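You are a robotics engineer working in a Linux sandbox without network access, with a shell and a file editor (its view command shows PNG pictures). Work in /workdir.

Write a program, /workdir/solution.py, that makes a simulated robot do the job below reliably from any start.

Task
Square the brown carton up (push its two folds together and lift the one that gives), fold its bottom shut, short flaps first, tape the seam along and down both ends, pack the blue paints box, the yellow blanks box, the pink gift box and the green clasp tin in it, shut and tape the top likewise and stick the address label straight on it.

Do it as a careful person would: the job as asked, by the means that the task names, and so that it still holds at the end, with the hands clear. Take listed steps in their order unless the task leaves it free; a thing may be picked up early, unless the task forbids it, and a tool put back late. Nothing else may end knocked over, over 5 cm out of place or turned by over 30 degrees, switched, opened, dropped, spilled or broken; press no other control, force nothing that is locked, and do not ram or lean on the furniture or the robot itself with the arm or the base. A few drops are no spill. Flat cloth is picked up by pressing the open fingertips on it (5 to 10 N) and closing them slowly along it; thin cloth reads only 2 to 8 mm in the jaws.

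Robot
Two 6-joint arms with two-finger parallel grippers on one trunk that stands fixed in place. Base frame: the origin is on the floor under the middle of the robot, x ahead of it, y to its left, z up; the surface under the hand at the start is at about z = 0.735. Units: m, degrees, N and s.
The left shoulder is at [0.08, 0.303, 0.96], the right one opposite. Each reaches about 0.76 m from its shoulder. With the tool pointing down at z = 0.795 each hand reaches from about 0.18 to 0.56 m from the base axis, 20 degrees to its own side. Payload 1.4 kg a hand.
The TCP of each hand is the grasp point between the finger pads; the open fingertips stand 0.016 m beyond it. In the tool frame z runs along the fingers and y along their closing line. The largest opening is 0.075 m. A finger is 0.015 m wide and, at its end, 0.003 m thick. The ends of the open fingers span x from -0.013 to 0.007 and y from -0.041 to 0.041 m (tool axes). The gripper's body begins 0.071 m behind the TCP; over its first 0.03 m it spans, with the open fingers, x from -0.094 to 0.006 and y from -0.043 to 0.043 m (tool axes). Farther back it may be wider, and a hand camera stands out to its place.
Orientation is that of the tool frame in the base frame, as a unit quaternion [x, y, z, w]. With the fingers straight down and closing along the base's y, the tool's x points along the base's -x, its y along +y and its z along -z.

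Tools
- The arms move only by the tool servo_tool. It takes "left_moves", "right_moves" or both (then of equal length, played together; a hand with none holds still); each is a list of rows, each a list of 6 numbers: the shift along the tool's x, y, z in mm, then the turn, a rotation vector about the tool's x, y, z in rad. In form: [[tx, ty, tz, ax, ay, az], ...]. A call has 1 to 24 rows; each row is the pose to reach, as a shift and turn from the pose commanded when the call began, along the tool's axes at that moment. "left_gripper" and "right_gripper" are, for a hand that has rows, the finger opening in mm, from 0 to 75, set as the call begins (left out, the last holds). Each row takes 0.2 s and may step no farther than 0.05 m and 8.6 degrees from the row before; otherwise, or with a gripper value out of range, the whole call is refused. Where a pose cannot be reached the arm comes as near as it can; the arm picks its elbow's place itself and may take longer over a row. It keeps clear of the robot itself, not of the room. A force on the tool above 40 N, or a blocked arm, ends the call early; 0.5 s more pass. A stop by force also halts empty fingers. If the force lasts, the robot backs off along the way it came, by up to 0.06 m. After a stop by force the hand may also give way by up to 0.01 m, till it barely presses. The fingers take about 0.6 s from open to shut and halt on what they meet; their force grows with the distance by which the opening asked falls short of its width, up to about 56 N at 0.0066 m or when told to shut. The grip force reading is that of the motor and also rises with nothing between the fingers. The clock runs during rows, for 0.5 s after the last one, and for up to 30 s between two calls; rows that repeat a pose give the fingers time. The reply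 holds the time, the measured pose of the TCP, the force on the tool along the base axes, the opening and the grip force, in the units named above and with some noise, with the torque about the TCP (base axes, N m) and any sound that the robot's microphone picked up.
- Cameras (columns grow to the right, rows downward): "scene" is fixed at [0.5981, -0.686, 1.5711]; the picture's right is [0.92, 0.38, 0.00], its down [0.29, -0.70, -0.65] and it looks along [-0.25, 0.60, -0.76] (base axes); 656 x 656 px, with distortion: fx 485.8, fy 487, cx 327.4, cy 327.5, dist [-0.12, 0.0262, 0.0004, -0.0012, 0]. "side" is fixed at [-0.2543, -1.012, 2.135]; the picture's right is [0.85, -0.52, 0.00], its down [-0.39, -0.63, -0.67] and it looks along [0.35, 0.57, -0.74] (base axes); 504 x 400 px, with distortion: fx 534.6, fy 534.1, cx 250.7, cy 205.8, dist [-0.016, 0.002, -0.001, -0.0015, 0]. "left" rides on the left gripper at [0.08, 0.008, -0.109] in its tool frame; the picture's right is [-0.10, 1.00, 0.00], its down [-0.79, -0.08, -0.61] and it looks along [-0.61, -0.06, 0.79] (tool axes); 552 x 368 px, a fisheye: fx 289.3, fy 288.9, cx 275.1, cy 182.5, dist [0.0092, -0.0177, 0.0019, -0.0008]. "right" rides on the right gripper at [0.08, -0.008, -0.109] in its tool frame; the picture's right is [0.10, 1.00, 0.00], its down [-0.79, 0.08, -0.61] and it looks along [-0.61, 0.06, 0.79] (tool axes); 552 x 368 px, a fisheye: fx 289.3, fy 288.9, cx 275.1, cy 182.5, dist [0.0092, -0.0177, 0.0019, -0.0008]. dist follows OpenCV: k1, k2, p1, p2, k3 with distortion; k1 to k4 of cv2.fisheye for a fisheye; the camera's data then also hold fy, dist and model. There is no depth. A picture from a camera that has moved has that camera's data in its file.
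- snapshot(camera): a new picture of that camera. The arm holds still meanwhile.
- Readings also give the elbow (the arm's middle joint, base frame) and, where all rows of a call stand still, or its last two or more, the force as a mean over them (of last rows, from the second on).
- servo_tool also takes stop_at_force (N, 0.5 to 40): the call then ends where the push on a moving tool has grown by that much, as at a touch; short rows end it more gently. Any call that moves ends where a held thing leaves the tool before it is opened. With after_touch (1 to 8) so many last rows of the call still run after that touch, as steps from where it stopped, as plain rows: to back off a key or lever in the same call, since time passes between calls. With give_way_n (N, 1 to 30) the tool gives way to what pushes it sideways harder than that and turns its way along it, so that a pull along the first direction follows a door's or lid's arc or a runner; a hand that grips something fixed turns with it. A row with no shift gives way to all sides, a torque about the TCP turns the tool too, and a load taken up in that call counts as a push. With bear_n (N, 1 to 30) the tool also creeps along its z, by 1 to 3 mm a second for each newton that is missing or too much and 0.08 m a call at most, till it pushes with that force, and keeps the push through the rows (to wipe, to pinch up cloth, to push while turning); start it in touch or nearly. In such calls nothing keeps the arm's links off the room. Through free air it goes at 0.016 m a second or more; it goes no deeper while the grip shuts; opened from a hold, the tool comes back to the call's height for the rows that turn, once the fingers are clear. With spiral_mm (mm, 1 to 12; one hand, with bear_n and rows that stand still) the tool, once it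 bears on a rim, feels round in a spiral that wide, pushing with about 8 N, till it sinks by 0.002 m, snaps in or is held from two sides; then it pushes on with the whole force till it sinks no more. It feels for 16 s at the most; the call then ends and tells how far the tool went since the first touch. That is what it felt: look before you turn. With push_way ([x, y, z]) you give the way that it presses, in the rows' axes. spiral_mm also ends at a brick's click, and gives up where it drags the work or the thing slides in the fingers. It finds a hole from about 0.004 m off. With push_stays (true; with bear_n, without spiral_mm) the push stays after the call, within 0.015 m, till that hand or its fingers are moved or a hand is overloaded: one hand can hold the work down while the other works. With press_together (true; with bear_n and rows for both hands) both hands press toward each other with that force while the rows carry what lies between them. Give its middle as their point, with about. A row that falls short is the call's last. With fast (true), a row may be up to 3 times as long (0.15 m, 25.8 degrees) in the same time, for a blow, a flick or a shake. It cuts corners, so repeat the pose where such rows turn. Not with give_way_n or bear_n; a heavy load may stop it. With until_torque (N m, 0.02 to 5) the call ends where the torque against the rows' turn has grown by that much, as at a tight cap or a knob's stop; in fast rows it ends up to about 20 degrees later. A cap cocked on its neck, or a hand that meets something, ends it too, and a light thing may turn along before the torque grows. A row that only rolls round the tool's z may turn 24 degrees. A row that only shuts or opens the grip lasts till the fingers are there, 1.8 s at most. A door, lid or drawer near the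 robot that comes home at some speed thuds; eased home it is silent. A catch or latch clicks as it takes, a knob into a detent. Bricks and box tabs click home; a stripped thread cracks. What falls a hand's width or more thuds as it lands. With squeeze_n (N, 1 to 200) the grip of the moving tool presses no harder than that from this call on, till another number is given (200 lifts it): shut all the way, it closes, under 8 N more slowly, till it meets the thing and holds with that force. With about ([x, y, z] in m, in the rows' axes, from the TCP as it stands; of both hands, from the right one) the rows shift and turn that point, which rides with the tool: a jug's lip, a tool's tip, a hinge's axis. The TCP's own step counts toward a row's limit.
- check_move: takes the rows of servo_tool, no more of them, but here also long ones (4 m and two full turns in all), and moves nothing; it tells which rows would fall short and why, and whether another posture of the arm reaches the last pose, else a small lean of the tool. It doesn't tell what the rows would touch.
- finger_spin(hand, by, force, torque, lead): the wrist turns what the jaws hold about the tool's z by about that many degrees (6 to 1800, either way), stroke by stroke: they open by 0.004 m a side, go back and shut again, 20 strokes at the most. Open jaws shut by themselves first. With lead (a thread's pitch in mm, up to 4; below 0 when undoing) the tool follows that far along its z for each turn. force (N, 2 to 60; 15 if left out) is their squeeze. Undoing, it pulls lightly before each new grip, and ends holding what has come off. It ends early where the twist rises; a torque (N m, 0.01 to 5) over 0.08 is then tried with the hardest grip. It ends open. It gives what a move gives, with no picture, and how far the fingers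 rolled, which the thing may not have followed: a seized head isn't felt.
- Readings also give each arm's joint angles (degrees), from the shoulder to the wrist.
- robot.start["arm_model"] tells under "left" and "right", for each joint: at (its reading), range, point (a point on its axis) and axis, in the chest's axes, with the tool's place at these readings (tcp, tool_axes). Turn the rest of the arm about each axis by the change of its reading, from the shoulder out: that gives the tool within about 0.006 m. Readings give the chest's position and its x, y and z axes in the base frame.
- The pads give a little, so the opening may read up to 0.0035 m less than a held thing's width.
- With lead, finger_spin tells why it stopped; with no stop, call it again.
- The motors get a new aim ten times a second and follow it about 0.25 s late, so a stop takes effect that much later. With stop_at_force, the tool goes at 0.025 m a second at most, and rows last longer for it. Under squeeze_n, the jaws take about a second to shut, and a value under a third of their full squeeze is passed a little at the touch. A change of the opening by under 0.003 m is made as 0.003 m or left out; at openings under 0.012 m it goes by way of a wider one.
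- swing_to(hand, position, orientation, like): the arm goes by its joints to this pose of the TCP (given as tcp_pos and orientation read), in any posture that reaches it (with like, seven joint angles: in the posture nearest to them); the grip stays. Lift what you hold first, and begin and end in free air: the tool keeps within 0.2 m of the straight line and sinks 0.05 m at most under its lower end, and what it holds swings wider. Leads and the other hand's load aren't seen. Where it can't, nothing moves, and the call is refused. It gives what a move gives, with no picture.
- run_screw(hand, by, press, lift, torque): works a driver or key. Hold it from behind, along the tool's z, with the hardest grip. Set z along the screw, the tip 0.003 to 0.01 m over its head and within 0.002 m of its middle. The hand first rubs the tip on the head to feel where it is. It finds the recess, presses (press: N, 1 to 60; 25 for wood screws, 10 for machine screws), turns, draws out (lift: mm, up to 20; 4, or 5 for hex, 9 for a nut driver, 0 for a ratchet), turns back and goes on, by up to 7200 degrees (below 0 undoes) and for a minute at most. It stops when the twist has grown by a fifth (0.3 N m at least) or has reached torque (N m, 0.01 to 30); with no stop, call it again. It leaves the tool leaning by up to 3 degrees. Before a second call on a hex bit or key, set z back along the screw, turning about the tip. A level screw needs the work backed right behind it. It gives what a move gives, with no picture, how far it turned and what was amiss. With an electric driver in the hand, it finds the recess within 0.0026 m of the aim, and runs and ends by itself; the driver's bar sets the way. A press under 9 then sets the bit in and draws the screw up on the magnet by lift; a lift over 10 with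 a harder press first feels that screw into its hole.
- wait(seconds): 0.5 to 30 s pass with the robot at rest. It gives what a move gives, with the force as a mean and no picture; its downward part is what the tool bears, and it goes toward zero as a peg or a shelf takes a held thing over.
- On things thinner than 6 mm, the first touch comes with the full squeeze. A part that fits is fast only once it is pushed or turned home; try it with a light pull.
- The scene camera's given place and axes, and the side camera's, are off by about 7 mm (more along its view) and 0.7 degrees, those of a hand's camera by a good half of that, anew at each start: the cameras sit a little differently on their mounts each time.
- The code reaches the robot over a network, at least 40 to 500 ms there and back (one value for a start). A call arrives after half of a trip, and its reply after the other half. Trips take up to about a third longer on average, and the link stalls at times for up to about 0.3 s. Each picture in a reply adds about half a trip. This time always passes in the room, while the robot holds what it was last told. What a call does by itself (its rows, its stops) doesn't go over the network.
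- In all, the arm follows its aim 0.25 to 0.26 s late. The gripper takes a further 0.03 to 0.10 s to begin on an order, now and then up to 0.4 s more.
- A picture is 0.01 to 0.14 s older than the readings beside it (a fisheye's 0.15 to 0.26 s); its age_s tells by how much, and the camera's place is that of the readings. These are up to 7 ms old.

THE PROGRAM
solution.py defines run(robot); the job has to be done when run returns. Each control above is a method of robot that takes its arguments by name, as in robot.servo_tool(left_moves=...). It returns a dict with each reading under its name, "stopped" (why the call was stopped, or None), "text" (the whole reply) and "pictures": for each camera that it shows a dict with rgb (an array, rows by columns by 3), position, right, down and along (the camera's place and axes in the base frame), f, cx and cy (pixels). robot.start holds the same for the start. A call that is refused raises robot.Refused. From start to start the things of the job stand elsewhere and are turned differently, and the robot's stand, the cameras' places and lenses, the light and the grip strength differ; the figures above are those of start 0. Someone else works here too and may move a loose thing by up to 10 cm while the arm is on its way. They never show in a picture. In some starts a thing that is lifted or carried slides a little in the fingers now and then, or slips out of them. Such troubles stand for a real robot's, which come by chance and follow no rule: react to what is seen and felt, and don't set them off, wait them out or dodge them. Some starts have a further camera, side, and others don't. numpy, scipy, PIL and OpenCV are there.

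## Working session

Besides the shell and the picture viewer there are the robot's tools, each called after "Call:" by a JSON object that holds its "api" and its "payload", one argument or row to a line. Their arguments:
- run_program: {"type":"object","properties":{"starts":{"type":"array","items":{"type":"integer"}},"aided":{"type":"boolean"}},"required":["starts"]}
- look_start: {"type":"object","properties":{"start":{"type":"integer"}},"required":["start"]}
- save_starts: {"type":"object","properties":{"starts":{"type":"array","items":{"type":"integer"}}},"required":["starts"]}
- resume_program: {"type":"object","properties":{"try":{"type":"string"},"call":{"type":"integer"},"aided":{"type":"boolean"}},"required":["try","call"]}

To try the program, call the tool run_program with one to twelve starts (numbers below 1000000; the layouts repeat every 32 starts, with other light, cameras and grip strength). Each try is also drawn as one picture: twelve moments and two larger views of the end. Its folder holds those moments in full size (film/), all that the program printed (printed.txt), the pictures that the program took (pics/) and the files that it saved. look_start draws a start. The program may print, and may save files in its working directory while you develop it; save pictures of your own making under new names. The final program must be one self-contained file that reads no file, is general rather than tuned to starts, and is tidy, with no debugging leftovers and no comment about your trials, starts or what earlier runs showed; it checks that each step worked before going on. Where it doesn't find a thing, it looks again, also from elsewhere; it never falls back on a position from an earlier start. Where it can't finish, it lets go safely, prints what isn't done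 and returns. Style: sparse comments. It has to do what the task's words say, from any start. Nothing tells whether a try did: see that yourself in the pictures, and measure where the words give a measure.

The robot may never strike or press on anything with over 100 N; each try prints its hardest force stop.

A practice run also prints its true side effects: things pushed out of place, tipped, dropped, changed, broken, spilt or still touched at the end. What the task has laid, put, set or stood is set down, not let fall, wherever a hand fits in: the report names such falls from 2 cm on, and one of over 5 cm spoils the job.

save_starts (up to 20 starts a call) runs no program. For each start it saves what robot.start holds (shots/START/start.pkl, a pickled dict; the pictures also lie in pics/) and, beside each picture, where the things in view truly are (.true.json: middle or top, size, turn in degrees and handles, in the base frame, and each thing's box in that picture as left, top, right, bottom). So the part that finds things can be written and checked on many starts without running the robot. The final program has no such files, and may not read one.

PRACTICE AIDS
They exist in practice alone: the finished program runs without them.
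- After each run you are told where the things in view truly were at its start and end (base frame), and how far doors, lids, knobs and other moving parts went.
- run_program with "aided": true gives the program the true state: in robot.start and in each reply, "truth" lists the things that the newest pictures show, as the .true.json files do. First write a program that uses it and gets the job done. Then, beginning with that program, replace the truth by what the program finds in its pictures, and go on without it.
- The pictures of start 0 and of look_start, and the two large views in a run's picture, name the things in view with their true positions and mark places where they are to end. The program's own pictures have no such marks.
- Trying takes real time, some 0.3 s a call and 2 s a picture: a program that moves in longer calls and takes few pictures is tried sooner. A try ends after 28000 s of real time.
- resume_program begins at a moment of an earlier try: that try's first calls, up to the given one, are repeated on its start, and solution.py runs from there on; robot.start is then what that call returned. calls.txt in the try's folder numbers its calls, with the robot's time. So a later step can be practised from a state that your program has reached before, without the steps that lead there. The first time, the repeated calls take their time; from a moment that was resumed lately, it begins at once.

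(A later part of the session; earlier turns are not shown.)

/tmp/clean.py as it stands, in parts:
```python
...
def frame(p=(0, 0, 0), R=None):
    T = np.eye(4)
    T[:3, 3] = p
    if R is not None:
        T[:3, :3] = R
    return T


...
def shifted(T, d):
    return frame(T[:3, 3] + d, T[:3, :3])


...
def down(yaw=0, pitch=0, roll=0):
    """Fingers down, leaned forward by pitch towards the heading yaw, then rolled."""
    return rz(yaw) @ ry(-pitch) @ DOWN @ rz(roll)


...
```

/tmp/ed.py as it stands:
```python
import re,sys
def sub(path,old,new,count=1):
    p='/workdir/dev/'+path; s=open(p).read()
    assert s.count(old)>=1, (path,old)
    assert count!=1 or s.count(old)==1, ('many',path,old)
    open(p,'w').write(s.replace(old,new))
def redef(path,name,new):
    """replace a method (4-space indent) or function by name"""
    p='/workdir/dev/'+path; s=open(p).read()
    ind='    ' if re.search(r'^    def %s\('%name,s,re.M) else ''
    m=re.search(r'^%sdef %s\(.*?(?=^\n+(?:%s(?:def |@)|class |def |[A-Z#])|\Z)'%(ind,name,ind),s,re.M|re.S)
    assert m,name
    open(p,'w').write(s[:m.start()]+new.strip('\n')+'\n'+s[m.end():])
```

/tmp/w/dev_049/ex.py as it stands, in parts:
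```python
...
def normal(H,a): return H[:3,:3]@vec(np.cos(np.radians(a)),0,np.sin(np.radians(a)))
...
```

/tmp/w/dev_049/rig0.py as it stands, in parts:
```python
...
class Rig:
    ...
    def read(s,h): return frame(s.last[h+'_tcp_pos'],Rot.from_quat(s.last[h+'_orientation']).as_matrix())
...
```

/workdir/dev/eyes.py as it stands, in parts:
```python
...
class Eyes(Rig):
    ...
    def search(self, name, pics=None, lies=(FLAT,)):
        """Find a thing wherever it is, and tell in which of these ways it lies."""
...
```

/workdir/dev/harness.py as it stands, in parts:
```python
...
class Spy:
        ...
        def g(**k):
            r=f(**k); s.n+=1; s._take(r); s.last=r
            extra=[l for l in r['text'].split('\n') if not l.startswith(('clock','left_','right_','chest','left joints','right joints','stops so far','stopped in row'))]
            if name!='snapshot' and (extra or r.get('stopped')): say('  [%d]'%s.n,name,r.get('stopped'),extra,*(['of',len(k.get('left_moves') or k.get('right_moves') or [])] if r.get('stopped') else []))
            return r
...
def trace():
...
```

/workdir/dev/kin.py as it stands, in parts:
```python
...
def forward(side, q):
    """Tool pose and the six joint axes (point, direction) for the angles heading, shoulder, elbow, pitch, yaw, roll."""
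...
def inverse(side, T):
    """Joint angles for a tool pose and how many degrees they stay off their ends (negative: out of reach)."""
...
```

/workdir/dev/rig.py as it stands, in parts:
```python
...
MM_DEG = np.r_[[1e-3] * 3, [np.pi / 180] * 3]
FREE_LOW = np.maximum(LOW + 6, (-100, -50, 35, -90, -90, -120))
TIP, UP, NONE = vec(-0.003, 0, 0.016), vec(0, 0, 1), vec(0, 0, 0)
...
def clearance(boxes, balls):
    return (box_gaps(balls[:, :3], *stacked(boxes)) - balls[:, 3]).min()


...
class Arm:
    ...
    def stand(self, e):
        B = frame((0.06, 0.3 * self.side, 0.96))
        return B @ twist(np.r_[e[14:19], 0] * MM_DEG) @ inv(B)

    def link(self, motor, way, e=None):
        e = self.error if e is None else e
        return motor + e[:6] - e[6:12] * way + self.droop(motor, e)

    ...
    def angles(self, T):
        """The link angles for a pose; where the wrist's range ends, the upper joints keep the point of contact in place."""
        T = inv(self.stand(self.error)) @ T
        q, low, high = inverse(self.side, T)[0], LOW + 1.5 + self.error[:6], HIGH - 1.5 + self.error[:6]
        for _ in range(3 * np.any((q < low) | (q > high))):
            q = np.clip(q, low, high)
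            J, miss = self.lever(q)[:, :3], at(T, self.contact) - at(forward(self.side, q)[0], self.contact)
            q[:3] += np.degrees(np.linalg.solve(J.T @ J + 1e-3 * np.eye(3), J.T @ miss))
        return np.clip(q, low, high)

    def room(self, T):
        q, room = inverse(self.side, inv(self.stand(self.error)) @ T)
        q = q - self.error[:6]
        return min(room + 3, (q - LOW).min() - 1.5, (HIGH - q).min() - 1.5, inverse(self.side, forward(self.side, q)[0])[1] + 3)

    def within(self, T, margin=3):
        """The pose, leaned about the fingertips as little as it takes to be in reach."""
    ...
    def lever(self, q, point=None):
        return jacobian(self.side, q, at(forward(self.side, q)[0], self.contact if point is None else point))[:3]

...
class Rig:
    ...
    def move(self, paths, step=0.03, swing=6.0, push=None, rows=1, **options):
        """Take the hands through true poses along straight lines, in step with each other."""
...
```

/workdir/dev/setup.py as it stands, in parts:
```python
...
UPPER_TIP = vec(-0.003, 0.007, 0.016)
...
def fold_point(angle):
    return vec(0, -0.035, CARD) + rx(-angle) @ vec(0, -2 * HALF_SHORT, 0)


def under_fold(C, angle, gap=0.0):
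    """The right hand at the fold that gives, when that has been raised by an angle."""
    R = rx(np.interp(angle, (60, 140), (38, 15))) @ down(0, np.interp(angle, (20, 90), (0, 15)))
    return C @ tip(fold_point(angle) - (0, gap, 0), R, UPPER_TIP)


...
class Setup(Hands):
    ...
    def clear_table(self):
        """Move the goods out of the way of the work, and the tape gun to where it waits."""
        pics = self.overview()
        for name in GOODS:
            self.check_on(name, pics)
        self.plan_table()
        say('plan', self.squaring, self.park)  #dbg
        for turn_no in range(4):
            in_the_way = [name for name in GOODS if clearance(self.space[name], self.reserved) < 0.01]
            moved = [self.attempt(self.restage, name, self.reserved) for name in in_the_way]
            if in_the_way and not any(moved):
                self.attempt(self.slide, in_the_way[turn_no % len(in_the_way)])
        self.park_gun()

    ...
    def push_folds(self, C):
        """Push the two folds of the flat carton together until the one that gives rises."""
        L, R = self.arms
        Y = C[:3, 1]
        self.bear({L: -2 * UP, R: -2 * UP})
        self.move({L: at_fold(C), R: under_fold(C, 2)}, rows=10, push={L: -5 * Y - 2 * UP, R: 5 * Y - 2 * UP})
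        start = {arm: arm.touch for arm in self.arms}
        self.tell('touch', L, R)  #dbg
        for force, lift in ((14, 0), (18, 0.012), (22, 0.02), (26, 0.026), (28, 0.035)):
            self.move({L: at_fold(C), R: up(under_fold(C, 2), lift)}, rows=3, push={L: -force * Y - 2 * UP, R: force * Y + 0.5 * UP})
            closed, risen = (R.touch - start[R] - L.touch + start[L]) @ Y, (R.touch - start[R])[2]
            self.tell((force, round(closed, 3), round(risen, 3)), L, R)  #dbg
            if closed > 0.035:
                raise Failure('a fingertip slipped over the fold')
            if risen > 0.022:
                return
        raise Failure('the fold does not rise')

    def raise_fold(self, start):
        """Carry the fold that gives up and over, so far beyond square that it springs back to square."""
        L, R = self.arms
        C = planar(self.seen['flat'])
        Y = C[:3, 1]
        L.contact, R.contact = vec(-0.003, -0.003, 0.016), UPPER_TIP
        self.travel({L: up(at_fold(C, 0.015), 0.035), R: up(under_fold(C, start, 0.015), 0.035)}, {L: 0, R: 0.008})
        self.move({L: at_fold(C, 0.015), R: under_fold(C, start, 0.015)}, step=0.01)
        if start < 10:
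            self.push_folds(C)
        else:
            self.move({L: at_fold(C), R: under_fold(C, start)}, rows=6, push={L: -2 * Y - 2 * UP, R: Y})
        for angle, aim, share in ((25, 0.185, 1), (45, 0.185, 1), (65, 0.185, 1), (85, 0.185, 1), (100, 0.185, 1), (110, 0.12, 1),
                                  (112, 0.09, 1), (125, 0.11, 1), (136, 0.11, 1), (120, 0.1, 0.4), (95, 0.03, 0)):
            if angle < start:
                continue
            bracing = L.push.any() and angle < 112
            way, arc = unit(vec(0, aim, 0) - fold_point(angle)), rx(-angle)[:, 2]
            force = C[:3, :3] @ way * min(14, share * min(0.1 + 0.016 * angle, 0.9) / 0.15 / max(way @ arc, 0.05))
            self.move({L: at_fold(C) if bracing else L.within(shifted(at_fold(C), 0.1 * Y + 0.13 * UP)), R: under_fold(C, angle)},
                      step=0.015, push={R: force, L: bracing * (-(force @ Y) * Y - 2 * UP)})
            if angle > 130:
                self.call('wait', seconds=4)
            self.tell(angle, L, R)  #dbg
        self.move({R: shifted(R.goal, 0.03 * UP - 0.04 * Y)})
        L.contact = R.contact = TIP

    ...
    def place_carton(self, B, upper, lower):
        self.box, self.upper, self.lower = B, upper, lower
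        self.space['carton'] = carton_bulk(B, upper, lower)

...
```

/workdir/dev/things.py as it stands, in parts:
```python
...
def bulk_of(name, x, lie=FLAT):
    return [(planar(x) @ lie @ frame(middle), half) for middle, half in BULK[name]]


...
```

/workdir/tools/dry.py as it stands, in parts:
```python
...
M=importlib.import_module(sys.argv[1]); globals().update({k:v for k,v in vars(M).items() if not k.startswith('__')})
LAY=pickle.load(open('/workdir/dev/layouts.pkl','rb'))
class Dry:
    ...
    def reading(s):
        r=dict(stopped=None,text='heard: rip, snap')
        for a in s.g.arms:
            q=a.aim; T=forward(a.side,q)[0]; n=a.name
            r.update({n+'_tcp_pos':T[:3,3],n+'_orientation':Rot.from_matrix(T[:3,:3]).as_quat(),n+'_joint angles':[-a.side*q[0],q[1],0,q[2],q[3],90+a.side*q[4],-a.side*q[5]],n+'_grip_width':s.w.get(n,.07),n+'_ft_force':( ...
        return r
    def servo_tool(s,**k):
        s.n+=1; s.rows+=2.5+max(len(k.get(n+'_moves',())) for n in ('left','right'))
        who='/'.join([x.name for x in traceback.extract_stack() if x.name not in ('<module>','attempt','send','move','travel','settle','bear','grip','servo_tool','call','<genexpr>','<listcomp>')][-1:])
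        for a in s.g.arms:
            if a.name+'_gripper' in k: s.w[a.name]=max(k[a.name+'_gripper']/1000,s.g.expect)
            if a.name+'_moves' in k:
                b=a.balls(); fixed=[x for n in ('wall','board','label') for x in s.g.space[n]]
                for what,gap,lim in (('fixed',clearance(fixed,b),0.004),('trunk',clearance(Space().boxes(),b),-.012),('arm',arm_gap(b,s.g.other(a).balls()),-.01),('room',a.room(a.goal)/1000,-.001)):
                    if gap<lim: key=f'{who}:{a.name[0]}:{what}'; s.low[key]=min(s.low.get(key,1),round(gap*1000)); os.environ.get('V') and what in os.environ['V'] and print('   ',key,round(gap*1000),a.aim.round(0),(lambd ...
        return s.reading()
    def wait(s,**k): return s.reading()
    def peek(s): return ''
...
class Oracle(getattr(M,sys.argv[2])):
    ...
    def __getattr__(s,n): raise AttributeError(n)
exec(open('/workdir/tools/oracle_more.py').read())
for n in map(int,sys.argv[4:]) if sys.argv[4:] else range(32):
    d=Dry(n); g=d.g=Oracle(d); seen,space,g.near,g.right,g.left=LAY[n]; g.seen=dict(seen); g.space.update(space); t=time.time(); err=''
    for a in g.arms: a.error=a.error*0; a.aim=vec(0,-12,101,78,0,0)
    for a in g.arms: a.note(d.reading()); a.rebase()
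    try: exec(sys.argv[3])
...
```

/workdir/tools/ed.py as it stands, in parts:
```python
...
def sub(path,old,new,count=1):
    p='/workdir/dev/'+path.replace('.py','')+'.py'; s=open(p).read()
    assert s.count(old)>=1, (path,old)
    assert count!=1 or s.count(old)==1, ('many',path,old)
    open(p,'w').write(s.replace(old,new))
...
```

View /tmp/m.png

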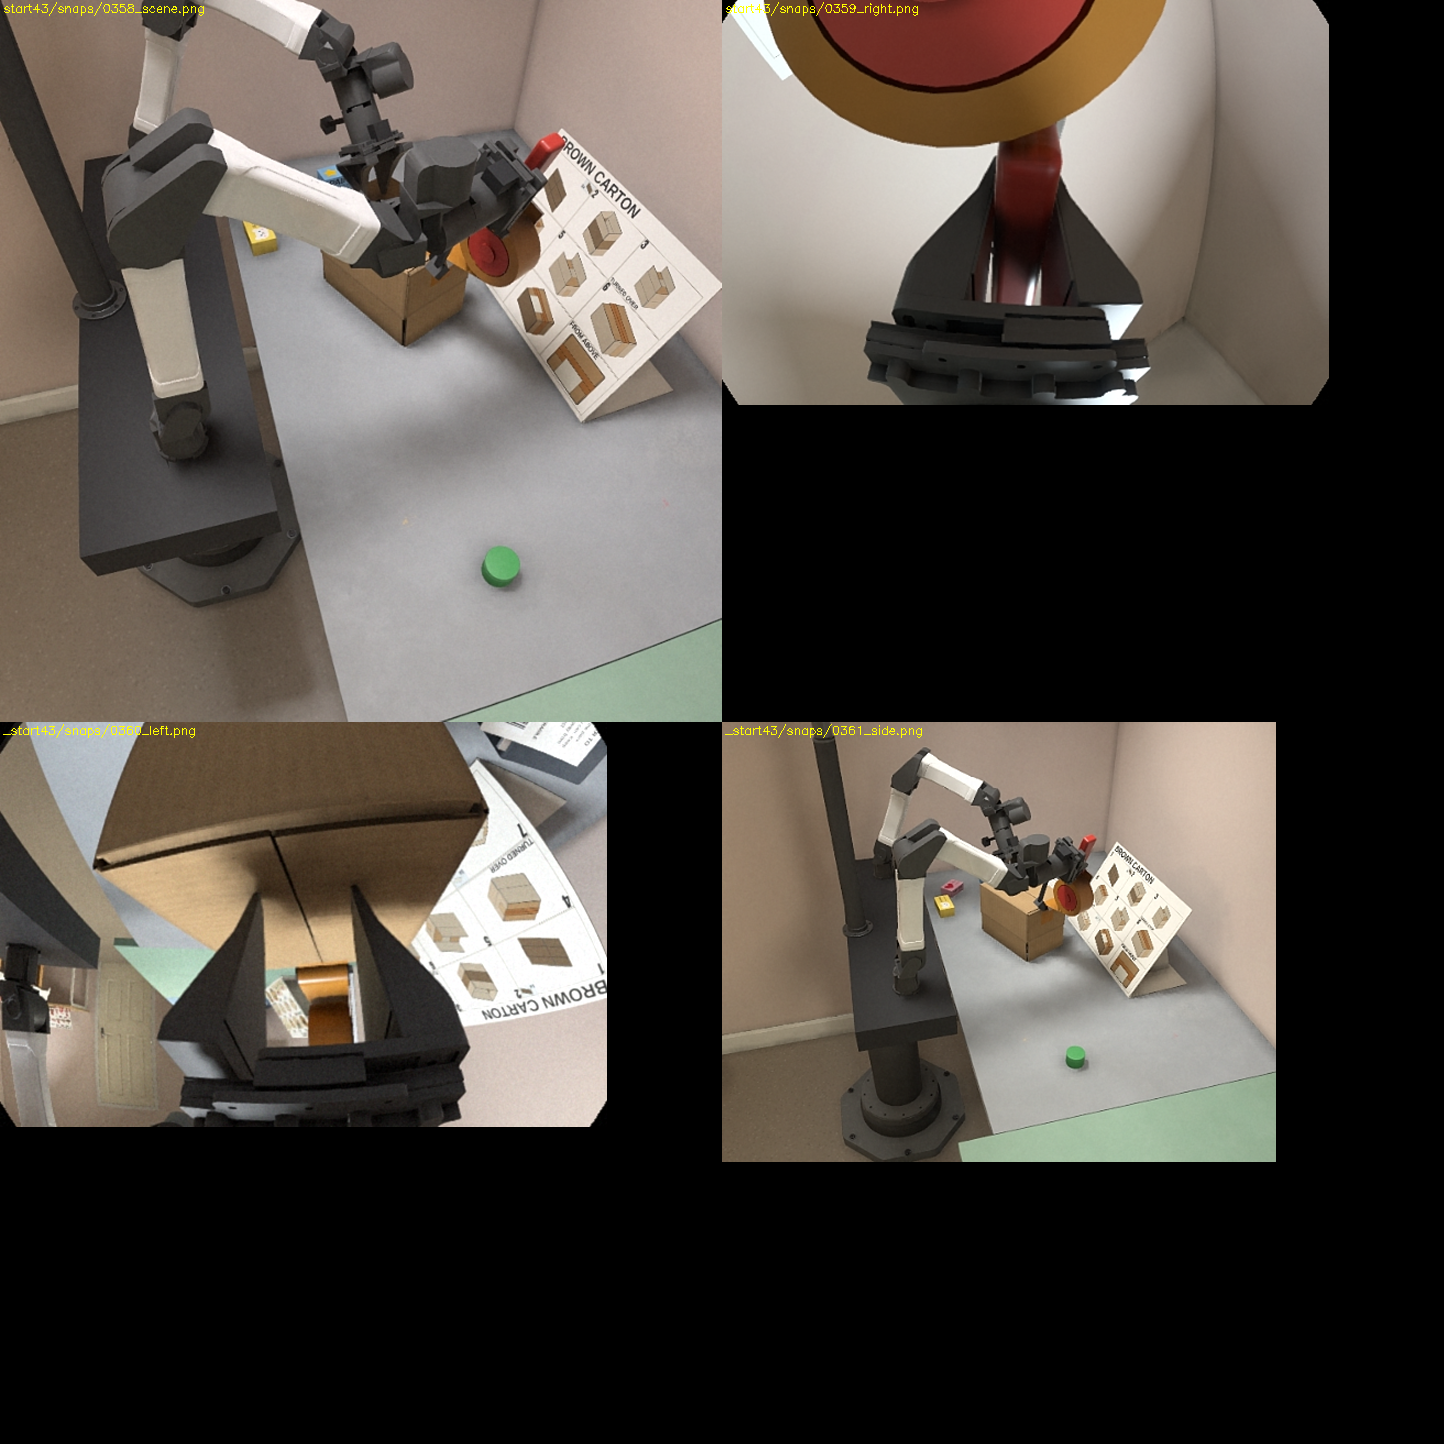

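```bash
cd /workdir && python3 - <<'E'
import re,glob,collections
for f in sorted(glob.glob('runs/0[7-9]*/trace.txt')):
    best=collections.defaultdict(lambda:999)
    for l in open(f):
        m=re.search(r'^\d+ \d+ (\S+) (\w) \d+ ok q \[([^\]]*)\].*F \[([^\]]*)\]',l)
        if m:
            q=list(map(float,m[3].split()))
            if q[2]<36: k=m[1].split('/')[-2] if '/' in m[1] else m[1]; best[k+':'+m[2]]=min(best[k+':'+m[2]],q[2])
    if best: print(f[5:-10],dict(best))
E
cat dev/hands.py
```

```text
072_start102 {'send:r': 33.0, 'drag_flat:r': 33.0}
075_start102 {'drag_flat:r': 34.0, 'bear:r': 34.0, 'take:r': 33.0}
075_start210 {'take:l': 26.0}
075_start225 {'take:r': 35.0, 'rub_down:r': 34.0}
082_start132 {'send:r': 31.0, 'take:r': 31.0, 'rub_down:r': 33.0, 'send:l': 35.0, 'take:l': 35.0, 'withdraw:l': 35.0, 'slide:l': 35.0, 'bear:l': 35.0}
082_start139 {'lower_to:l': 28.0, 'put:l': 31.0, 'withdraw:r': 24.0}
086_start132 {'slide:l': 31.0, 'bear:l': 31.0}
088_start132 {'slide:l': 32.0, 'bear:l': 32.0, 'peer:l': 35.0, 'withdraw:r': 24.0, 'stow:r': 24.0, 'turn_carton:r': 34.0, 'put:r': 34.0}
089_start49 {'take:r': 35.0}
089_start63 {'take:r': 34.0}
099_start238 {'withdraw:r': 24.0}
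099_start240 {'lower_to:l': 32.0, 'put:l': 35.0}
099_start245 {'take:r': 32.0}
from eyes import *

GRIP_WIDTH = {'gun': 0.022, **{tint: size[1] for tint, size in GOODS.items()}}
HEIGHT = {'gun': 0.043, **{tint: size[2] for tint, size in GOODS.items()}}
BY_HANDLE = [tip((-0.114, -0.0274, 0.007 + lean / 9000), down(0, lean)) for lean in (0, 15, 28)]
FOR_TAPING = frame((-0.089, -0.0274, 0.023), down(180))
ROLLER = vec(0.105, -0.0594, 0.029)
PACKING_LEANS, ANY_LEANS = {'blue': 30, 'yellow': 30, 'pink': 30, 'green': 10}, (10, 0, 20, 30, -12, 38, -25)


def holds(name, leans):
    """Tool poses in the frame of a thing."""
    if name == 'gun':
        return BY_HANDLE + [tip((-0.092, -0.0274, 0.009), down(180, lean)) for lean in (0, -20, 20)]
    turns = range(0, 360, 20 if name == 'green' else 180)
    return [tip((0, 0, 0.009 + abs(lean) / 7000), down(yaw, lean)) for lean in leans for yaw in turns]


def alike(a, b):
    return np.hypot(*(a - b)[:2]) < 0.02 and abs(wrap(a[2] - b[2])) < 8


class Hands(Eyes):
    """Picking things up and putting them down."""

    def attempt(self, step, *args, tries=3, arms=None):
        for left in reversed(range(tries)):
            try:
                return step(*args)
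            except (Failure, ValueError, self.robot.Refused) as trouble:
                say('!!', step.__name__, args[:1], trouble); say(traceback.format_exc()[-500:])  #dbg
                self.withdraw(arms or self.arms)
                if not left:
                    raise Failure(str(trouble))

    def withdraw(self, arms):
        """Stop pushing, let go of what is only pinched and draw the hands back a little."""
        for arm in arms:
            if arm.held and arm.width < arm.span - 0.012:
                self.unload(arm)
            arm.contact = arm.contact if arm.held else TIP
            try:
                self.move({arm: arm.goal}, push={arm: NONE}, rows=3, jaws=None if arm.held else {arm: max(arm.width + 0.012, 0.03)})
                if self.space.ruler()(arm.balls()) < 0.03:
                    self.move({arm: arm.within(up(arm.goal if arm.held else arm.goal @ frame((0, 0, -0.04)), 0.03))}, step=0.015)
            except (Failure, self.robot.Refused):
                pass

    def load(self, arm, name, hold):
        arm.held, arm.hold, arm.span = name, hold, arm.width
        arm.cargo = placed(inv(hold), filling([(frame(middle), half) for middle, half in BULK[name]]))
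        arm.weight, heavy, contact = (4.6, (-0.017, -0.014, 0.029), ROLLER) if name == 'gun' else (0.8, (0, 0, 0.017), NONE)
        arm.heavy, arm.contact = at(inv(hold), heavy), at(inv(hold), contact)

    def unload(self, arm):
        arm.held, arm.weight, arm.cargo, arm.contact = None, 0.0, Arm.cargo, TIP

    def graspable(self, arm, name):
        """A test of whether the hand can come down to a tool pose on this thing."""
        roomy = self.roomy(arm, GRIP_WIDTH[name] + 0.022, (name, 'flat'))
        return lambda T: roomy(T, 3, 0.004) and roomy(arm.within(up(T, 0.08)), 1, 0.015) and arm.room(up(T, 0.035)) > -1

    def find_again(self, name):
        """Look for a thing that has slipped from the fingers, and lay it flat if it has tumbled."""
        for _ in range(4):
            if name in self.space or self.packer(name).held == name:
                return
            self.stand_aside(TABLE_TOP, [arm for arm in self.arms if not arm.held and not arm.push.any()])
            lie = self.search(name, lies=LIES[name])
            if lie is not FLAT:
                del self.space[name]
                self.lay_flat(name, lie)
        raise Failure(f'the {WORDS[name]} does not lie flat')

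    def righting(self, name, lie):
        """A grasp and hold for a thing that has tumbled, and a spot and pose that turn it as far back as the table lets the hand go."""
        arm, G, (middle, half) = self.packer(name), planar(self.seen[name]) @ lie, BULK[name][0]
        roomy, rest, p = self.roomy(arm, 0.06), bulk_of(name, self.seen[name], lie)[1:], at(G, middle)
        p[2] = max(TABLE + 0.025, p[2] + (np.abs(G[2, :3]) @ half - (0.016 if name == 'green' else 0.004)) * (name in GOODS))

        def usable(T, room, gap):
            return roomy(T, room, gap) and roomy(T @ frame((0, 0, -0.06)), 0, gap) and arm.room(arm.within(up(T, 0.07))) > 0

        # A thing that is taken a little askew turns square to the jaws as they shut.
        grasps = [(T @ frame(R=rx(askew)), inv(G) @ T) for askew in (0, 15, -15, 30, -30) for lean in (*ANY_LEANS, 50) for way in (90, -90)
                  for axis in range(3) if half[axis] < 0.028 and abs(G[2, axis]) < 0.2 for T in [frame(p, down(heading(G[:3, axis]) + way, lean))]]
        grasps = [(T, hold) for T, hold in grasps if usable(T, 1, 0.002) and (not rest or clearance(rest, placed(T, hand_balls(0.03))) > 0)]
        test, fingers = self.graspable(arm, name), hand_balls(0.045 if name == 'gun' else 0.055)
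        spots = [spot for spot in self.free_spots(name, np.arange(0, 360, 30), self.turning)[:500]
                 if any(test(planar(spot) @ hold) for hold in holds(name, (10, 30)))]
        for tilt, (T, hold) in itertools.product((0, 20, 32, 43, 90), grasps[:10]):
            for axis, over in itertools.product(((1, 0, 0), (-1, 0, 0), (0, 1, 0), (0, -1, 0)), (0, 180)[:1 + (name in GOODS)]):
                S = frame((*middle[:2], 0)) @ resting(name, turn(axis, tilt) @ rx(over)) @ hold
                for spot in spots if (placed(S, fingers) @ (0, 0, 1, -1)).min() > 0.004 else ():
                    if usable(planar(spot) @ S, 6, 0.01):
                        say('lay flat', name, tilt, arm.angles(T), spot, arm.angles(planar(spot) @ S))  #dbg
                        return T, hold, spot, planar(spot) @ S
        raise Failure(f'the {WORDS[name]} cannot be taken as it lies')

    def lay_flat(self, name, lie):
        arm, (T, hold, self.spot, S) = self.packer(name), self.righting(name, lie)
        self.space[name] = bulk_of(name, self.seen[name], lie)
        try:
            self.travel({arm: T @ frame((0, 0, -0.06))}, {arm: 0.06 if name == 'gun' else 0.072})
        finally:
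            del self.space[name]
        self.settle(arm)
        self.move({arm: T}, step=0.012)
        if self.grip(arm, 0, 200 if name == 'gun' else 30, rows=5) < 0.015:
            raise Failure(f'the {WORDS[name]} is not held well')
        self.load(arm, name, hold)
        self.move({arm: arm.within(up(T, 0.07))}, step=0.02)
        self.lower_to(arm, S)
        self.grip(arm, arm.width + 0.018, rows=4)
        self.move({arm: arm.goal @ frame((0, 0, -0.06))}, step=0.012)
        self.seen[name] = self.spot

    def take(self, arm, name, hold):
        self.find_again(name)
        x, width = self.seen[name], GRIP_WIDTH[name]
        self.travel({arm: arm.within(up(planar(x) @ hold, 0.08))}, {arm: width + 0.024})
        self.settle(arm)
        found = self.note_down(name, self.refit(name, [self.look(arm.name)], x, 0.025), 0.5, 0.3)
        if not found:
            self.stand_aside(vec(*x[:2], TABLE)[None], [arm])
            self.search(name)
        T = planar(self.seen[name]) @ hold
        if not found or not self.roomy(arm, width + 0.02, (name, 'flat'))(T, -1, -0.004):
            raise Failure(f'the {WORDS[name]} is not where it was')
        self.move({arm: arm.within(up(T, 0.052), 0)}, step=0.015)
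        self.settle(arm)
        self.move({arm: arm.within(up(T, HEIGHT[name] - 0.022), -1)}, step=0.012)
        if arm.lag[2] > 0.009:
            raise Failure(f'a fingertip came down on the {WORDS[name]}')
        self.move({arm: T}, step=0.012)
        self.grip(arm, 0, 200 if name == 'gun' else 30, rows=4)
        say(self.robot.n, 'took', name, arm.width, arm.lag)  #dbg
        if not -0.009 < arm.width - width < 0.003:
            raise Failure(f'the {WORDS[name]} is not held well')
        self.load(arm, name, inv(planar(self.seen[name])) @ arm.pose)
        self.home.setdefault(name, self.seen[name])
        del self.space[name]
        self.move({arm: [up(T, 0.02), arm.within(up(T, 0.075))]}, step=0.02)

    def lower_to(self, arm, T):
        """Bring what a hand holds down until the table bears it."""
        self.travel({arm: arm.within(up(T, 0.07))})
        self.move({arm: up(T, 0.02)}, step=0.02)
        self.settle(arm)
        for height in (0.008, 0.002, -0.004, -0.009, -0.014):
            self.move({arm: up(T, height)})
            if arm.pose[2, 3] - arm.goal[2, 3] > 0.004:
                break
        self.unload(arm)
        self.move({arm: up(arm.goal, arm.pose[2, 3] - arm.goal[2, 3])})

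    def put(self, arm, x):
        name, T = arm.held, planar(x) @ arm.hold
        self.lower_to(arm, T)
        self.grip(arm, GRIP_WIDTH[name] + 0.024, rows=3)
        self.seen[name], self.space[name] = vec(*x), bulk_of(name, x)
        self.move({arm: [arm.within(up(T, 0.035), 0), arm.within(up(T, 0.08))]})
        self.note_down(name, self.refit(name, [self.look(arm.name)], x, 0.025), 0.5, 0.3)

    def on_table(self, name, x):
        """Whether all of a thing would be on the table there."""
        P = filling(bulk_of(name, x))
        return P[:, 0].min() > self.near + 0.03 and P[:, 1].min() > self.right + 0.03

    def packer(self, name):
        return self.R if name in ('green', 'gun') else self.L

    def onward_hold(self, name, x, test=None):
        """The hold by which one of the goods goes from there into the carton, or the tape gun to where it is bound."""
        arm = self.packer(name)
        if name == 'gun':
            roomy = self.roomy(arm, 0.042, (name, 'flat'))
            return next((hold for hold in [self.by_handle, *holds(name, ())] if all(roomy(planar(p) @ hold, 0, -0.002) for p in (x, self.bound))), None)
        test = test or self.graspable(arm, name)
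        for off in (0, -5, 5):
            usable = [hold for hold in holds(name, [PACKING_LEANS[name] + off]) if test(planar(x) @ hold)]
            if usable:
                return max(usable, key=lambda hold: arm.room(planar(x) @ hold))
        return None

    def free_spots(self, name, turns, reserved):
        """Places for a thing with these turns from the way that its arm faces, the nearest and roomiest first."""
        arm, x, others, spots = self.packer(name), self.seen[name], self.space.boxes((name,)), []
        period = 360 if max(turns) > 90 else 180
        for p in grid(np.arange(self.near + 0.05, 0.66, 0.03), arm.side * np.arange(0.1, 0.66, 0.03)).reshape(-1, 3):
            facing = heading(p - (0.06, 0.3 * arm.side, 0))
            for yaw in x[2] + wrap(facing + turns - x[2], period) if name != 'green' or period > 180 else x[2:]:
                spot = vec(p[0], p[1], yaw)
                gap = min(clearance(others, filling(bulk_of(name, spot))), clearance(bulk_of(name, spot), reserved) + 0.015)
                if gap > 0.022 and self.on_table(name, spot):
                    away = np.hypot(*(spot - x)[:2]) + abs(wrap(yaw - facing, 180)) / 600 if period < 360 else np.hypot(*(p[:2] - (0.42, 0.35 * arm.side)))
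                    spots.append((away - 4 * min(gap, 0.05), spot))
        return [spot for _, spot in sorted(spots, key=lambda s: s[0])]

    def staging(self, name, reserved):
        """A hold and a place to which a thing can be moved so that it is out of the way and easy to take onward."""
        test, best = self.graspable(self.packer(name), name), (None, None)
        usable = [hold for hold in holds(name, ANY_LEANS) if test(planar(self.seen[name]) @ hold)]
        turns, count = (np.arange(0, 360, 30), 400) if name == 'gun' else (vec(0, 30, -30, 60, -60), 60)
        for spot in self.free_spots(name, turns, reserved)[:count] if usable else ():
            hold = next((hold for hold in usable if test(planar(spot) @ hold)), None)
            if hold is not None and self.onward_hold(name, spot, test) is not None:
                return hold, spot
            if hold is not None and best[0] is None:
                best = hold, spot
        return best

    def slides(self, name):
        """Poses of a fingertip on one of the goods, with shifts that bring it nearer or into the open; the best first."""
        arm, x = self.packer(name), self.seen[name]
        roomy, test, others = self.roomy(arm, 0, (name,)), self.graspable(arm, name), self.space.boxes((name,))
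        inward, options = unit(vec(0.06 - x[0], 0.3 * arm.side - x[1], 0)), []
        for aside, far in itertools.product((0, 25, -25, 55, -55, 90, -90), (0.05, 0.09)):
            shift = rz(aside) @ inward * far
            gap = min(clearance(others, filling(bulk_of(name, x + s * shift))) for s in (0.5, 1))
            gain = min(gap, 0.015) * 3000 + 30 * any(test(planar(x + shift) @ hold) for hold in holds(name, ANY_LEANS))
            for lean, roll, past in itertools.product((20, 35, 45, 55, 65), (0, 90, -90), (0.01, 0, -0.01)):
                T = tip(vec(x[0], x[1], TABLE + GOODS[name][2]) - past * unit(shift), down(heading(-inward), lean, roll))
                if self.on_table(name, x + shift) and all(roomy(shifted(T, d), 0, 0.004) for d in (NONE, shift)):
                    options.append((gain + min(arm.room(T), 6) * 3 - lean / (2 if roll else 1.5) + 100 * shift @ inward + 800 * past, T, shift))
        return [option[1:] for option in sorted(options, key=lambda option: -option[0])]

    def slide(self, name):
        """Slide one of the goods that cannot be grasped where it stands under a fingertip, in another posture if it does not follow."""
        arm, tried = self.packer(name), []
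        for _ in range(4):
            x = self.seen[name]
            T, shift = next(((T, shift) for T, shift in self.slides(name) if all(apart(T, S)[1] > 5 for S in tried)), (None, None))
            if T is None:
                break
            tried.append(T)
            say('slide', name, shift, arm.angles(T))  #dbg
            self.travel({arm: arm.within(up(T @ frame((0, 0, -0.04)), 0.035), 1)}, {arm: 0})
            self.settle(arm)
            self.note_down(name, self.refit(name, [self.look(arm.name)], x, 0.025), 0.5, 0.3)
            x, T = self.seen[name], shifted(T, (self.seen[name] - x) * (1, 1, 0))
            self.move({arm: [arm.within(up(T, 0.03), -1), arm.within(up(T, 0.005), -1)]}, step=0.012)
            self.bear({arm: -8 * UP})
            self.tell('on it', arm)  #dbg
            self.move({arm: shifted(T, shift)}, step=0.012, push={arm: 2 * unit(shift) - 8 * UP})
            self.tell('slid', arm)  #dbg
            self.bear({arm: NONE})
            self.move({arm: arm.within(up(arm.goal, 0.05))})
            self.seen[name], self.space[name] = x + shift, bulk_of(name, x + shift)
            self.stand_aside(vec(*x[:2], TABLE)[None], [arm])
            self.search(name)
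            if (self.seen[name] - x)[:2] @ unit(shift)[:2] > 0.02:
                return
        raise Failure(f'the {WORDS[name]} is out of reach')

    def restage(self, name, reserved):
        arm = self.packer(name)
        self.find_again(name)
        hold, spot = (arm.hold, self.spot) if arm.held else self.staging(name, reserved)
        if hold is None:
            return False
        self.spot = spot
        if not arm.held:
            self.take(arm, name, hold)
        self.put(arm, spot)
        return True
```

```bash
cd /workdir && cat tools/ed.py && python3 - <<'E'
exec(open('tools/ed.py').read())
sub('rig','''        """The link angles for a pose; where the wrist's range ends, the upper joints keep the point of contact in place."""
        T = inv(self.stand(self.error)) @ T
        q, low, high = inverse(self.side, T)[0], LOW + 1.5 + self.error[:6], HIGH - 1.5 + self.error[:6]
        for _ in range(3 * np.any((q < low) | (q > high))):
            q = np.clip(q, low, high)
            J, miss = self.lever(q)[:, :3], at(T, self.contact) - at(forward(self.side, q)[0], self.contact)
            q[:3] += np.degrees(np.linalg.solve(J.T @ J + 1e-3 * np.eye(3), J.T @ miss))
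''','''        """The link angles for a pose; where a joint's range ends, the others keep the point of contact in place."""
        T = inv(self.stand(self.error)) @ T
        q, low, high = inverse(self.side, T)[0], USED_LOW + self.error[:6], HIGH - 1.5 + self.error[:6]
        for _ in range(4 * np.any((q < low) | (q > high))):
            q = np.clip(q, low, high)
            free = [0, 1, 2 if q[2] > low[2] else 3]
            J, miss = self.lever(q)[:, free], at(T, self.contact) - at(forward(self.side, q)[0], self.contact)
            q[free] += np.degrees(np.linalg.solve(J.T @ J + 1e-3 * np.eye(3), J.T @ miss))
''')
sub('rig','''FREE_LOW = np''','''# With the elbow nearly straight, the joints' friction reads as a great force.
USED_LOW = np.maximum(LOW + 1.5, (-180, -180, 29, -180, -180, -180))
FREE_LOW = np''')
sub('setup','''def under_fold(C, angle, gap=0.0):
    """The right hand at the fold that gives, when that has been raised by an angle."""
    R = rx(np.interp(angle, (60, 140), (38, 15))) @ down(0, np.interp(angle, (20, 90), (0, 15)))
    return C @ tip(fold_point(angle) - (0, gap, 0), R, UPPER_TIP)
''','''def under_fold(C, angle, gap=0.0):
    """The right hand at the fold that gives, when that has been raised by an angle."""
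    R = rx(np.interp(angle, (60, 140), (38, 15))) @ down(0, np.interp(angle, (20, 90), (0, 15)))
    return C @ tip(fold_point(angle) - (0, gap, 0), R, UPPER_TIP)
''')
s=open('dev/setup.py').read()
s=s.replace("R: under_fold(C, 2)}, rows=10","R: R.within(under_fold(C, 2))}, rows=10")
s=s.replace("R: up(under_fold(C, 2), lift)}","R: R.within(up(under_fold(C, 2), lift))}")
s=s.replace("R: up(under_fold(C, start, 0.015), 0.035)}","R: R.within(up(under_fold(C, start, 0.015), 0.035))}")
s=s.replace("R: under_fold(C, start, 0.015)}, step=0.01)","R: R.within(under_fold(C, start, 0.015))}, step=0.01)")
s=s.replace("R: under_fold(C, start)}, rows=6","R: R.within(under_fold(C, start))}, rows=6")
s=s.replace("0.1 * Y + 0.13 * UP)), R: under_fold(C, angle)},","0.1 * Y + 0.13 * UP)), R: R.within(under_fold(C, angle))},")
s=s.replace("self.move({R: shifted(R.goal, 0.03 * UP - 0.04 * Y)})","self.move({R: R.within(shifted(R.goal, 0.03 * UP - 0.04 * Y))})")
s=s.replace("if clearance(self.space[name], self.reserved) < 0.01]","if clearance(self.space[name], self.reserved) < (0.001 if name in self.home else 0.01)]")
open('dev/setup.py','w').write(s)
E
grep -n "under_fold" dev/*.py | grep -v "^dev/job\|^dev/plan\|^dev/ex" | cut -c1-170; sed -n 1,85p dev/work.py; sed -n 159,260p dev/work.py
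```

```text
import re,sys
def sub(path,old,new,count=1):
    p='/workdir/dev/'+path.replace('.py','')+'.py'; s=open(p).read()
    assert s.count(old)>=1, (path,old)
    assert count!=1 or s.count(old)==1, ('many',path,old)
    open(p,'w').write(s.replace(old,new))
def redef(path,name,new):
    """replace a method (4-space indent) or function by name"""
    p='/workdir/dev/'+path.replace('.py','')+'.py'; s=open(p).read()
    ind='    ' if re.search(r'^    def %s\('%name,s,re.M) else ''
    m=re.search(r'^%sdef %s\(.*?(?=^\n+(?:%s(?:def |@)|class |def |[A-Z#])|\Z)'%(ind,name,ind),s,re.M|re.S)
    assert m,name
    open(p,'w').write(s[:m.start()]+new.strip('\n')+'\n'+s[m.end():])
dev/setup.py:16:def under_fold(C, angle, gap=0.0):
dev/setup.py:43:        hands = [self.L.balls(at_fold(C, 0.015), 0), self.R.balls(under_fold(C, 2, 0.015), 0.008)]
dev/setup.py:69:            poses = on_top_flap(np.r_[x, 0]) + [under_fold(planar(x), a) for a in (2, 90, 140)]
dev/setup.py:163:        self.move({L: at_fold(C), R: R.within(under_fold(C, 2))}, rows=10, push={L: -5 * Y - 2 * UP, R: 5 * Y - 2 * UP})
dev/setup.py:167:            self.move({L: at_fold(C), R: R.within(up(under_fold(C, 2), lift))}, rows=3, push={L: -force * Y - 2 * UP, R: force * Y + 0.5 * UP})
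dev/setup.py:182:        self.travel({L: up(at_fold(C, 0.015), 0.035), R: R.within(up(under_fold(C, start, 0.015), 0.035))}, {L: 0, R: 0.008})
dev/setup.py:183:        self.move({L: at_fold(C, 0.015), R: R.within(under_fold(C, start, 0.015))}, step=0.01)
dev/setup.py:187:            self.move({L: at_fold(C), R: R.within(under_fold(C, start))}, rows=6, push={L: -2 * Y - 2 * UP, R: Y})
dev/setup.py:195:            self.move({L: at_fold(C) if bracing else L.within(shifted(at_fold(C), 0.1 * Y + 0.13 * UP)), R: R.within(under_fold(C, angle))},
from seal import *

FLOOR = 0.0085
# For each turn of the carton about its seam, the height of its middle.
POSTURES = {180: 0.127, -90: 0.077, 90: 0.077, 0: 0.053}
# Where each of the goods enters the carton and where it ends: x, x, y, z, and its tilt away from the wall.
STOWAGE = {'blue': (-0.035, -0.058, 0.037, FLOOR, 15), 'yellow': (-0.04, -0.062, -0.037, FLOOR, -15),
           'pink': (-0.04, -0.06, -0.03, FLOOR + GOODS['yellow'][2], -8), 'green': (0.025, 0.024, 0.028, FLOOR, 6)}
LABEL_SIDE = -0.029
ON_CARTON = frame((0, LABEL_SIDE, TOP), rz(180))
LABEL = Shape([('white', [(*p, 0) for p in oblong(-0.057, 0.057, -0.038, 0.038)])])


def on_end(pivot, yaw, arm, gap):
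    """One corner of the shut fingertips against an end wall, so that the carton can swing about it."""
    R = rz(yaw + 90 - 90 * arm.side)
    return tip(pivot + R[:, 0] * (END + 0.003 + gap), R @ rx(-30 * arm.side) @ down(180, 40, -120 * arm.side))


class Job(Sealing):
    """Turning the carton over, packing and labelling it."""

    def see_posture(self):
        """How the carton with its shut bottom is turned about its seam, and its place."""
        x = np.r_[self.box[:2, 3], heading(self.box[:3, 0]), 0, OPEN]
        self.stand_aside(filling(self.space['carton'])[:, :3], self.arms)
        pics, fits = self.overview(), []
        for roll, high in POSTURES.items():
            shape = carton_shape(lambda x, T=frame(high * UP, rx(roll)): planar(x) @ T, SHUT)
            fit = Fit(pics, shape, seek(pics, shape, x, 0.08, range(-24, 25, 8)), (0.03, 0.03, 10, 0, 4, 4, 4, 4), (9, 6, 4, 3, 2.5))
            fits.append((fit.count * fit.support, roll, fit, shape))
        _, roll, fit, shape = max(fits, key=lambda f: f[0])
        say('postures', [(f[1], round(f[0])) for f in fits]); self.robot.judge_carton(pics, shape, fit)  #dbg
        if fit.support < 0.6:
            raise Failure('the carton is not as it should be')
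        self.place_carton(planar(fit.x) @ frame(POSTURES[roll] * UP, rx(roll)), fit.x[4:], SHUT)
        return roll, fit.x[:3]

    def swing(self, pivot, high, low, yaw):
        """Hang the carton between two fingertips at a pivot, let it swing round and set it down on the bench."""
        def clasp(p, yaw, gap=0.0):
            return {arm: on_end(p, yaw, arm, gap) for arm in self.arms}

        def squeeze(yaw, force):
            return {arm: -arm.side * force * rz(yaw)[:, 0] for arm in self.arms}

        now, spot = heading(self.box[:3, 0]), self.bench[:3, 3]
        self.travel(clasp(pivot, now, 0.022), {arm: 0 for arm in self.arms})
        self.settle(*self.arms)
        self.move(clasp(pivot, now), step=0.006, push=squeeze(now, 1))
        self.bear(squeeze(now, 6))
        self.tell('clasp', *self.arms)  #dbg
        self.space['carton'] = [(frame(spot + 0.09 * UP, rz(yaw)), (0.112, 0.13, 0.09))]
        self.move(clasp(spot + (high - 0.03) * UP, 98), step=0.012, push=squeeze(98, 6))
        self.move(clasp(spot + high * UP, 98), step=0.008)
        self.move(clasp(spot + high * UP, yaw), rows=8, push=squeeze(yaw, 6))
        self.tell('hung', *self.arms)  #dbg
        self.move(clasp(spot + low * UP, yaw), step=0.009)
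        self.tell('down', *self.arms)  #dbg
        self.bear(squeeze(yaw, 0))
        self.move(clasp(spot + low * UP, yaw, 0.022))
        self.box = frame(spot, rz(yaw))

    def turn_upright(self):
        for _ in range(6):
            roll, x = self.see_posture()
            if roll == 0:
                return
            if roll == 180:
                self.swing(at(planar(x), (0, 0.05, 0.121)), 0.205, 0.128, 98)
            else:
                self.swing(at(planar(x), (0, -0.032 * np.sign(roll), 0.075)), 0.14, 0.084, SEAM)
        raise Failure('the carton does not turn over')

    def fetch(self, name):
        """Take one of the goods as it has to be held for packing, moving it first if that cannot be done where it is."""
        for _ in range(4):
            self.check_on(name)
            hold = self.onward_hold(name, self.seen[name])
            if hold is not None:
                return self.take(self.packer(name), name, hold)
            if not self.restage(name, self.turning):
                self.slide(name)
        raise Failure(f'the {WORDS[name]} cannot be taken')

            self.stand_aside(A[None, :3, 3], [L])
            self.search('label')
            raise Failure('the label is not where it was')
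        A = planar(fit.x, TABLE + LABEL_HIGH + fit.x[3])
        self.move({L: A @ hold @ frame((0, 0, -0.03))}, step=0.015)
        self.settle(L)
        self.move({L: [up(A @ hold, -0.002), up(A @ hold, -0.022 * hold[2, 2])]}, step=0.008, rows=2)
        self.grip(L, 0, rows=6)
        self.tell(('label', L.width), L)  #dbg
        self.move({L: up(A @ hold, 0.025)}, step=0.006)
        self.move({L: L.within(up(A @ hold @ frame((0, 0, -0.02)), 0.07))}, step=0.012)
        self.travel({L: up(self.box @ ON_CARTON @ hold, 0.08)})
        spots = grid(np.linspace(-0.045, 0.045, 7), np.linspace(-0.028, 0.028, 5), LABEL_HIGH)
        white, shown = from_above(self.overview(), 'white', at(planar(self.seen['label']), spots))
        say('  feeder', white.mean(), shown.mean())  #dbg
        if white.sum() > 0.6 * max(shown.sum(), 8):
            raise Failure('the label is still on the feeder')
        return hold

    def stick_label(self):
        L, R = self.arms
        self.attempt(self.set_straight, SEAM)
        hold = self.attempt(self.peel_label, iter((0.012, 0.015, 0.018, 0.02)), tries=4)
        self.checkpoint('peeled')  #dbg
        B = self.box
        A = B @ ON_CARTON

        def dab(x, high=0.0):
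            return R.within(B @ tip((x, LABEL_SIDE, TOP + high), down(0, 35)))

        self.settle(L)
        self.move({L: [up(A @ hold, 0.04), up(A @ hold, 0.006)]}, step=0.008)
        self.travel({R: dab(-0.04, 0.04)}, {R: 0.036})
        for x in (-0.04, -0.005):
            self.move({R: [dab(x, 0.015), dab(x)]}, step=0.01, push={R: NONE})
            self.bear({R: -6 * UP})
        self.grip(L, 0.008, rows=3)
        self.move({L: shifted(L.goal, 0.05 * B[:3, 0])}, step=0.008)
        self.move({L: L.within(shifted(L.goal, 0.04 * B[:3, 0] + 0.055 * UP))})
        self.stand_aside(at(B, TOP * UP)[None], [L])
        self.move({R: up(R.goal, 0.012)}, rows=2, push={R: NONE})
        for width, xs in ((0.056, (0.02, 0.046, -0.02, -0.046)), (0.016, (-0.046, -0.015, 0.015, 0.046))):
            self.rub_down([B @ frame((x, LABEL_SIDE, TOP)) for x in xs], width)
        self.stand_aside(at(B, TOP * UP)[None], [R])
        self.see_label()

    def see_label(self):
        """Make sure that the label lies on the carton, and straight."""
        B = self.see_carton()
        pics, shape = self.overview(), LABEL.posed(lambda x: planar(x, B[2, 3] + TOP))
        x = seek(pics, shape, np.r_[(B @ ON_CARTON)[:2, 3], heading(B[:3, 0])], 0.03, range(-16, 17, 4))
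        fit = Fit(pics, shape, x, (0.02, 0.02, 10))
        say('  label', at(inv(B), (*fit.x[:2], 0))[:2], wrap(fit.x[2] - heading(B[:3, 0]), 180), fit.support, fit.count, fit.shown)  #dbg
        if fit.support < 0.5 or abs(wrap(fit.x[2] - heading(B[:3, 0]), 180)) > 8:
            raise Failure('the label is not straight on the carton')

    def stand_bottom_up(self):
        self.attempt(self.drag_flat)
        self.attempt(self.square_up, tries=4)

    def steps(self):
        return (('finding the things', lambda: self.attempt(self.get_bearings)),
                ('making room', self.clear_table),
                ('squaring the carton', self.stand_bottom_up),
                ('shutting and taping the bottom', lambda: self.seal(False)),
                ('turning the carton upright', lambda: self.attempt(self.turn_upright)),
                ('packing', self.pack),
                ('shutting and taping the top', lambda: self.seal(True)),
                ('putting the tape gun back', self.return_gun),
                ('labelling', self.stick_label))

    def give_up(self):
        """Put down what is held, return the tape gun and draw the hands back, as far as that can be done."""
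        def put_back(arm):
            if arm.held in GOODS:
                self.put(arm, self.seen[arm.held])

        def draw_back():
            self.stand_aside(vec(0.45, 0, TABLE)[None], self.arms)

        self.withdraw(self.arms)
        for step, *args in ((put_back, self.L), (put_back, self.R), (self.return_gun,), (draw_back,)):
            with contextlib.suppress(Failure):
                self.attempt(step, *args, tries=1)


def run(robot):
    robot = Spy(robot)  #dbg
    job = Job(robot)
    steps = job.steps()
    for k, (what, step) in enumerate(steps):
        say('#####', what, robot.n)  #dbg
        try:
            step()
        except (Failure, ValueError, robot.Refused) as trouble:
            say('FAILED', what, trouble, traceback.format_exc())  #dbg
            print(f'Stopped because {trouble}. Not done: ' + '; '.join(what for what, _ in steps[k:]) + '.')
            job.give_up()
            return
        keep(job, what)  #dbg
    print('The carton is packed, sealed and labelled.')
```

```bash
cd /workdir && python3 - <<'E'
s=open('tools/dry.py').read()
s=s.replace("q=a.aim; T=forward(a.side,q)[0]; n=a.name","q=a.aim-(a.link(a.aim,a.way)-a.aim); T=forward(a.side,q)[0]; n=a.name")
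s=s.replace("('room',a.room(a.goal)/1000,-.001))","('room',a.room(a.goal)/1000,-.001),('off',-max(getattr(a,'off',0),0)/1000,-.004))")
s=s.replace("    for a in g.arms: a.error=a.error*0; a.aim=vec(0,-12,101,78,0,0)\n","""    RNG.bit_generator.state=np.random.default_rng(n+100*NOISE).bit_generator.state
    for a in g.arms: a.error=(M.ERROR_MEAN+M.ERROR_SPREAD*RNG.normal(size=25)*.8)*(NOISE>0); a.aim=vec(0,-12,101,78,0,0); a.off=0
""")
s=s.replace("LAY=pickle","NOISE=int(os.environ.get('NOISE',0)); RNG=np.random.default_rng(0)\nLAY=pickle")
s=s.replace("        return s.reading()\n    def wait","        for a in s.g.arms: a.off=0\n        return s.reading()\n    def wait")
s=s.replace("'attempt','send','move'","'attempt','send','play','move'")
open('tools/dry.py','w').write(s)
open('tools/oracle_more.py','a').write('''
_angles=Arm.angles
def _ang(a,T):
    q=_angles(a,T)
    if sys._getframe(1).f_code.co_name in ('move','travel') or sys._getframe(2).f_code.co_name in ('move','travel') and sys._getframe(1).f_code.co_name.startswith('<'):
        a.off=max(getattr(a,'off',0),1000*np.linalg.norm(at(a.stand(a.error)@forward(a.side,q)[0],a.contact)-at(T,a.contact)))
    return q
Arm.angles=_ang
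if NOISE:
    def _edge(n): u=RNG.uniform(-1,1,n); return np.sign(u)*np.abs(u)**.5
    _drag=Oracle.drag_flat
    def _d(s):
        _drag(s); s.seen['flat']=s.squaring+_edge(3)*(.011,.017,5.5); s.space['flat']=bulk_of('flat',s.seen['flat'])
    Oracle.drag_flat=_d
    _straight=Oracle.set_straight
    def _s(s,yaw,slack=1.):
        B=_straight(s,yaw,slack); e=_edge(3)*(.014,.014,6.5)*slack
        s.place_carton(frame((s.bench[0,3]+e[0],e[1],B[2,3]),rz(yaw+e[2])),s.upper,s.lower); return s.box
    Oracle.set_straight=_s
''')
E
time NOISE=1 python3 tools/dry.py work Job "$(cat /tmp/all.txt)" 14 4 2>&1 | tail -30
```

```text
14 1036s/13s shut_short:l:arm=-20 shut_short:r:arm=-20 FAIL the right hand cannot reach there@tape_end/shut_long=1 peel_label:l:fixed=-7 
4 1001s/15s peel_label:l:fixed=-6 
real	0m30.177s
user	0m28.832s
sys	0m0.228s
```

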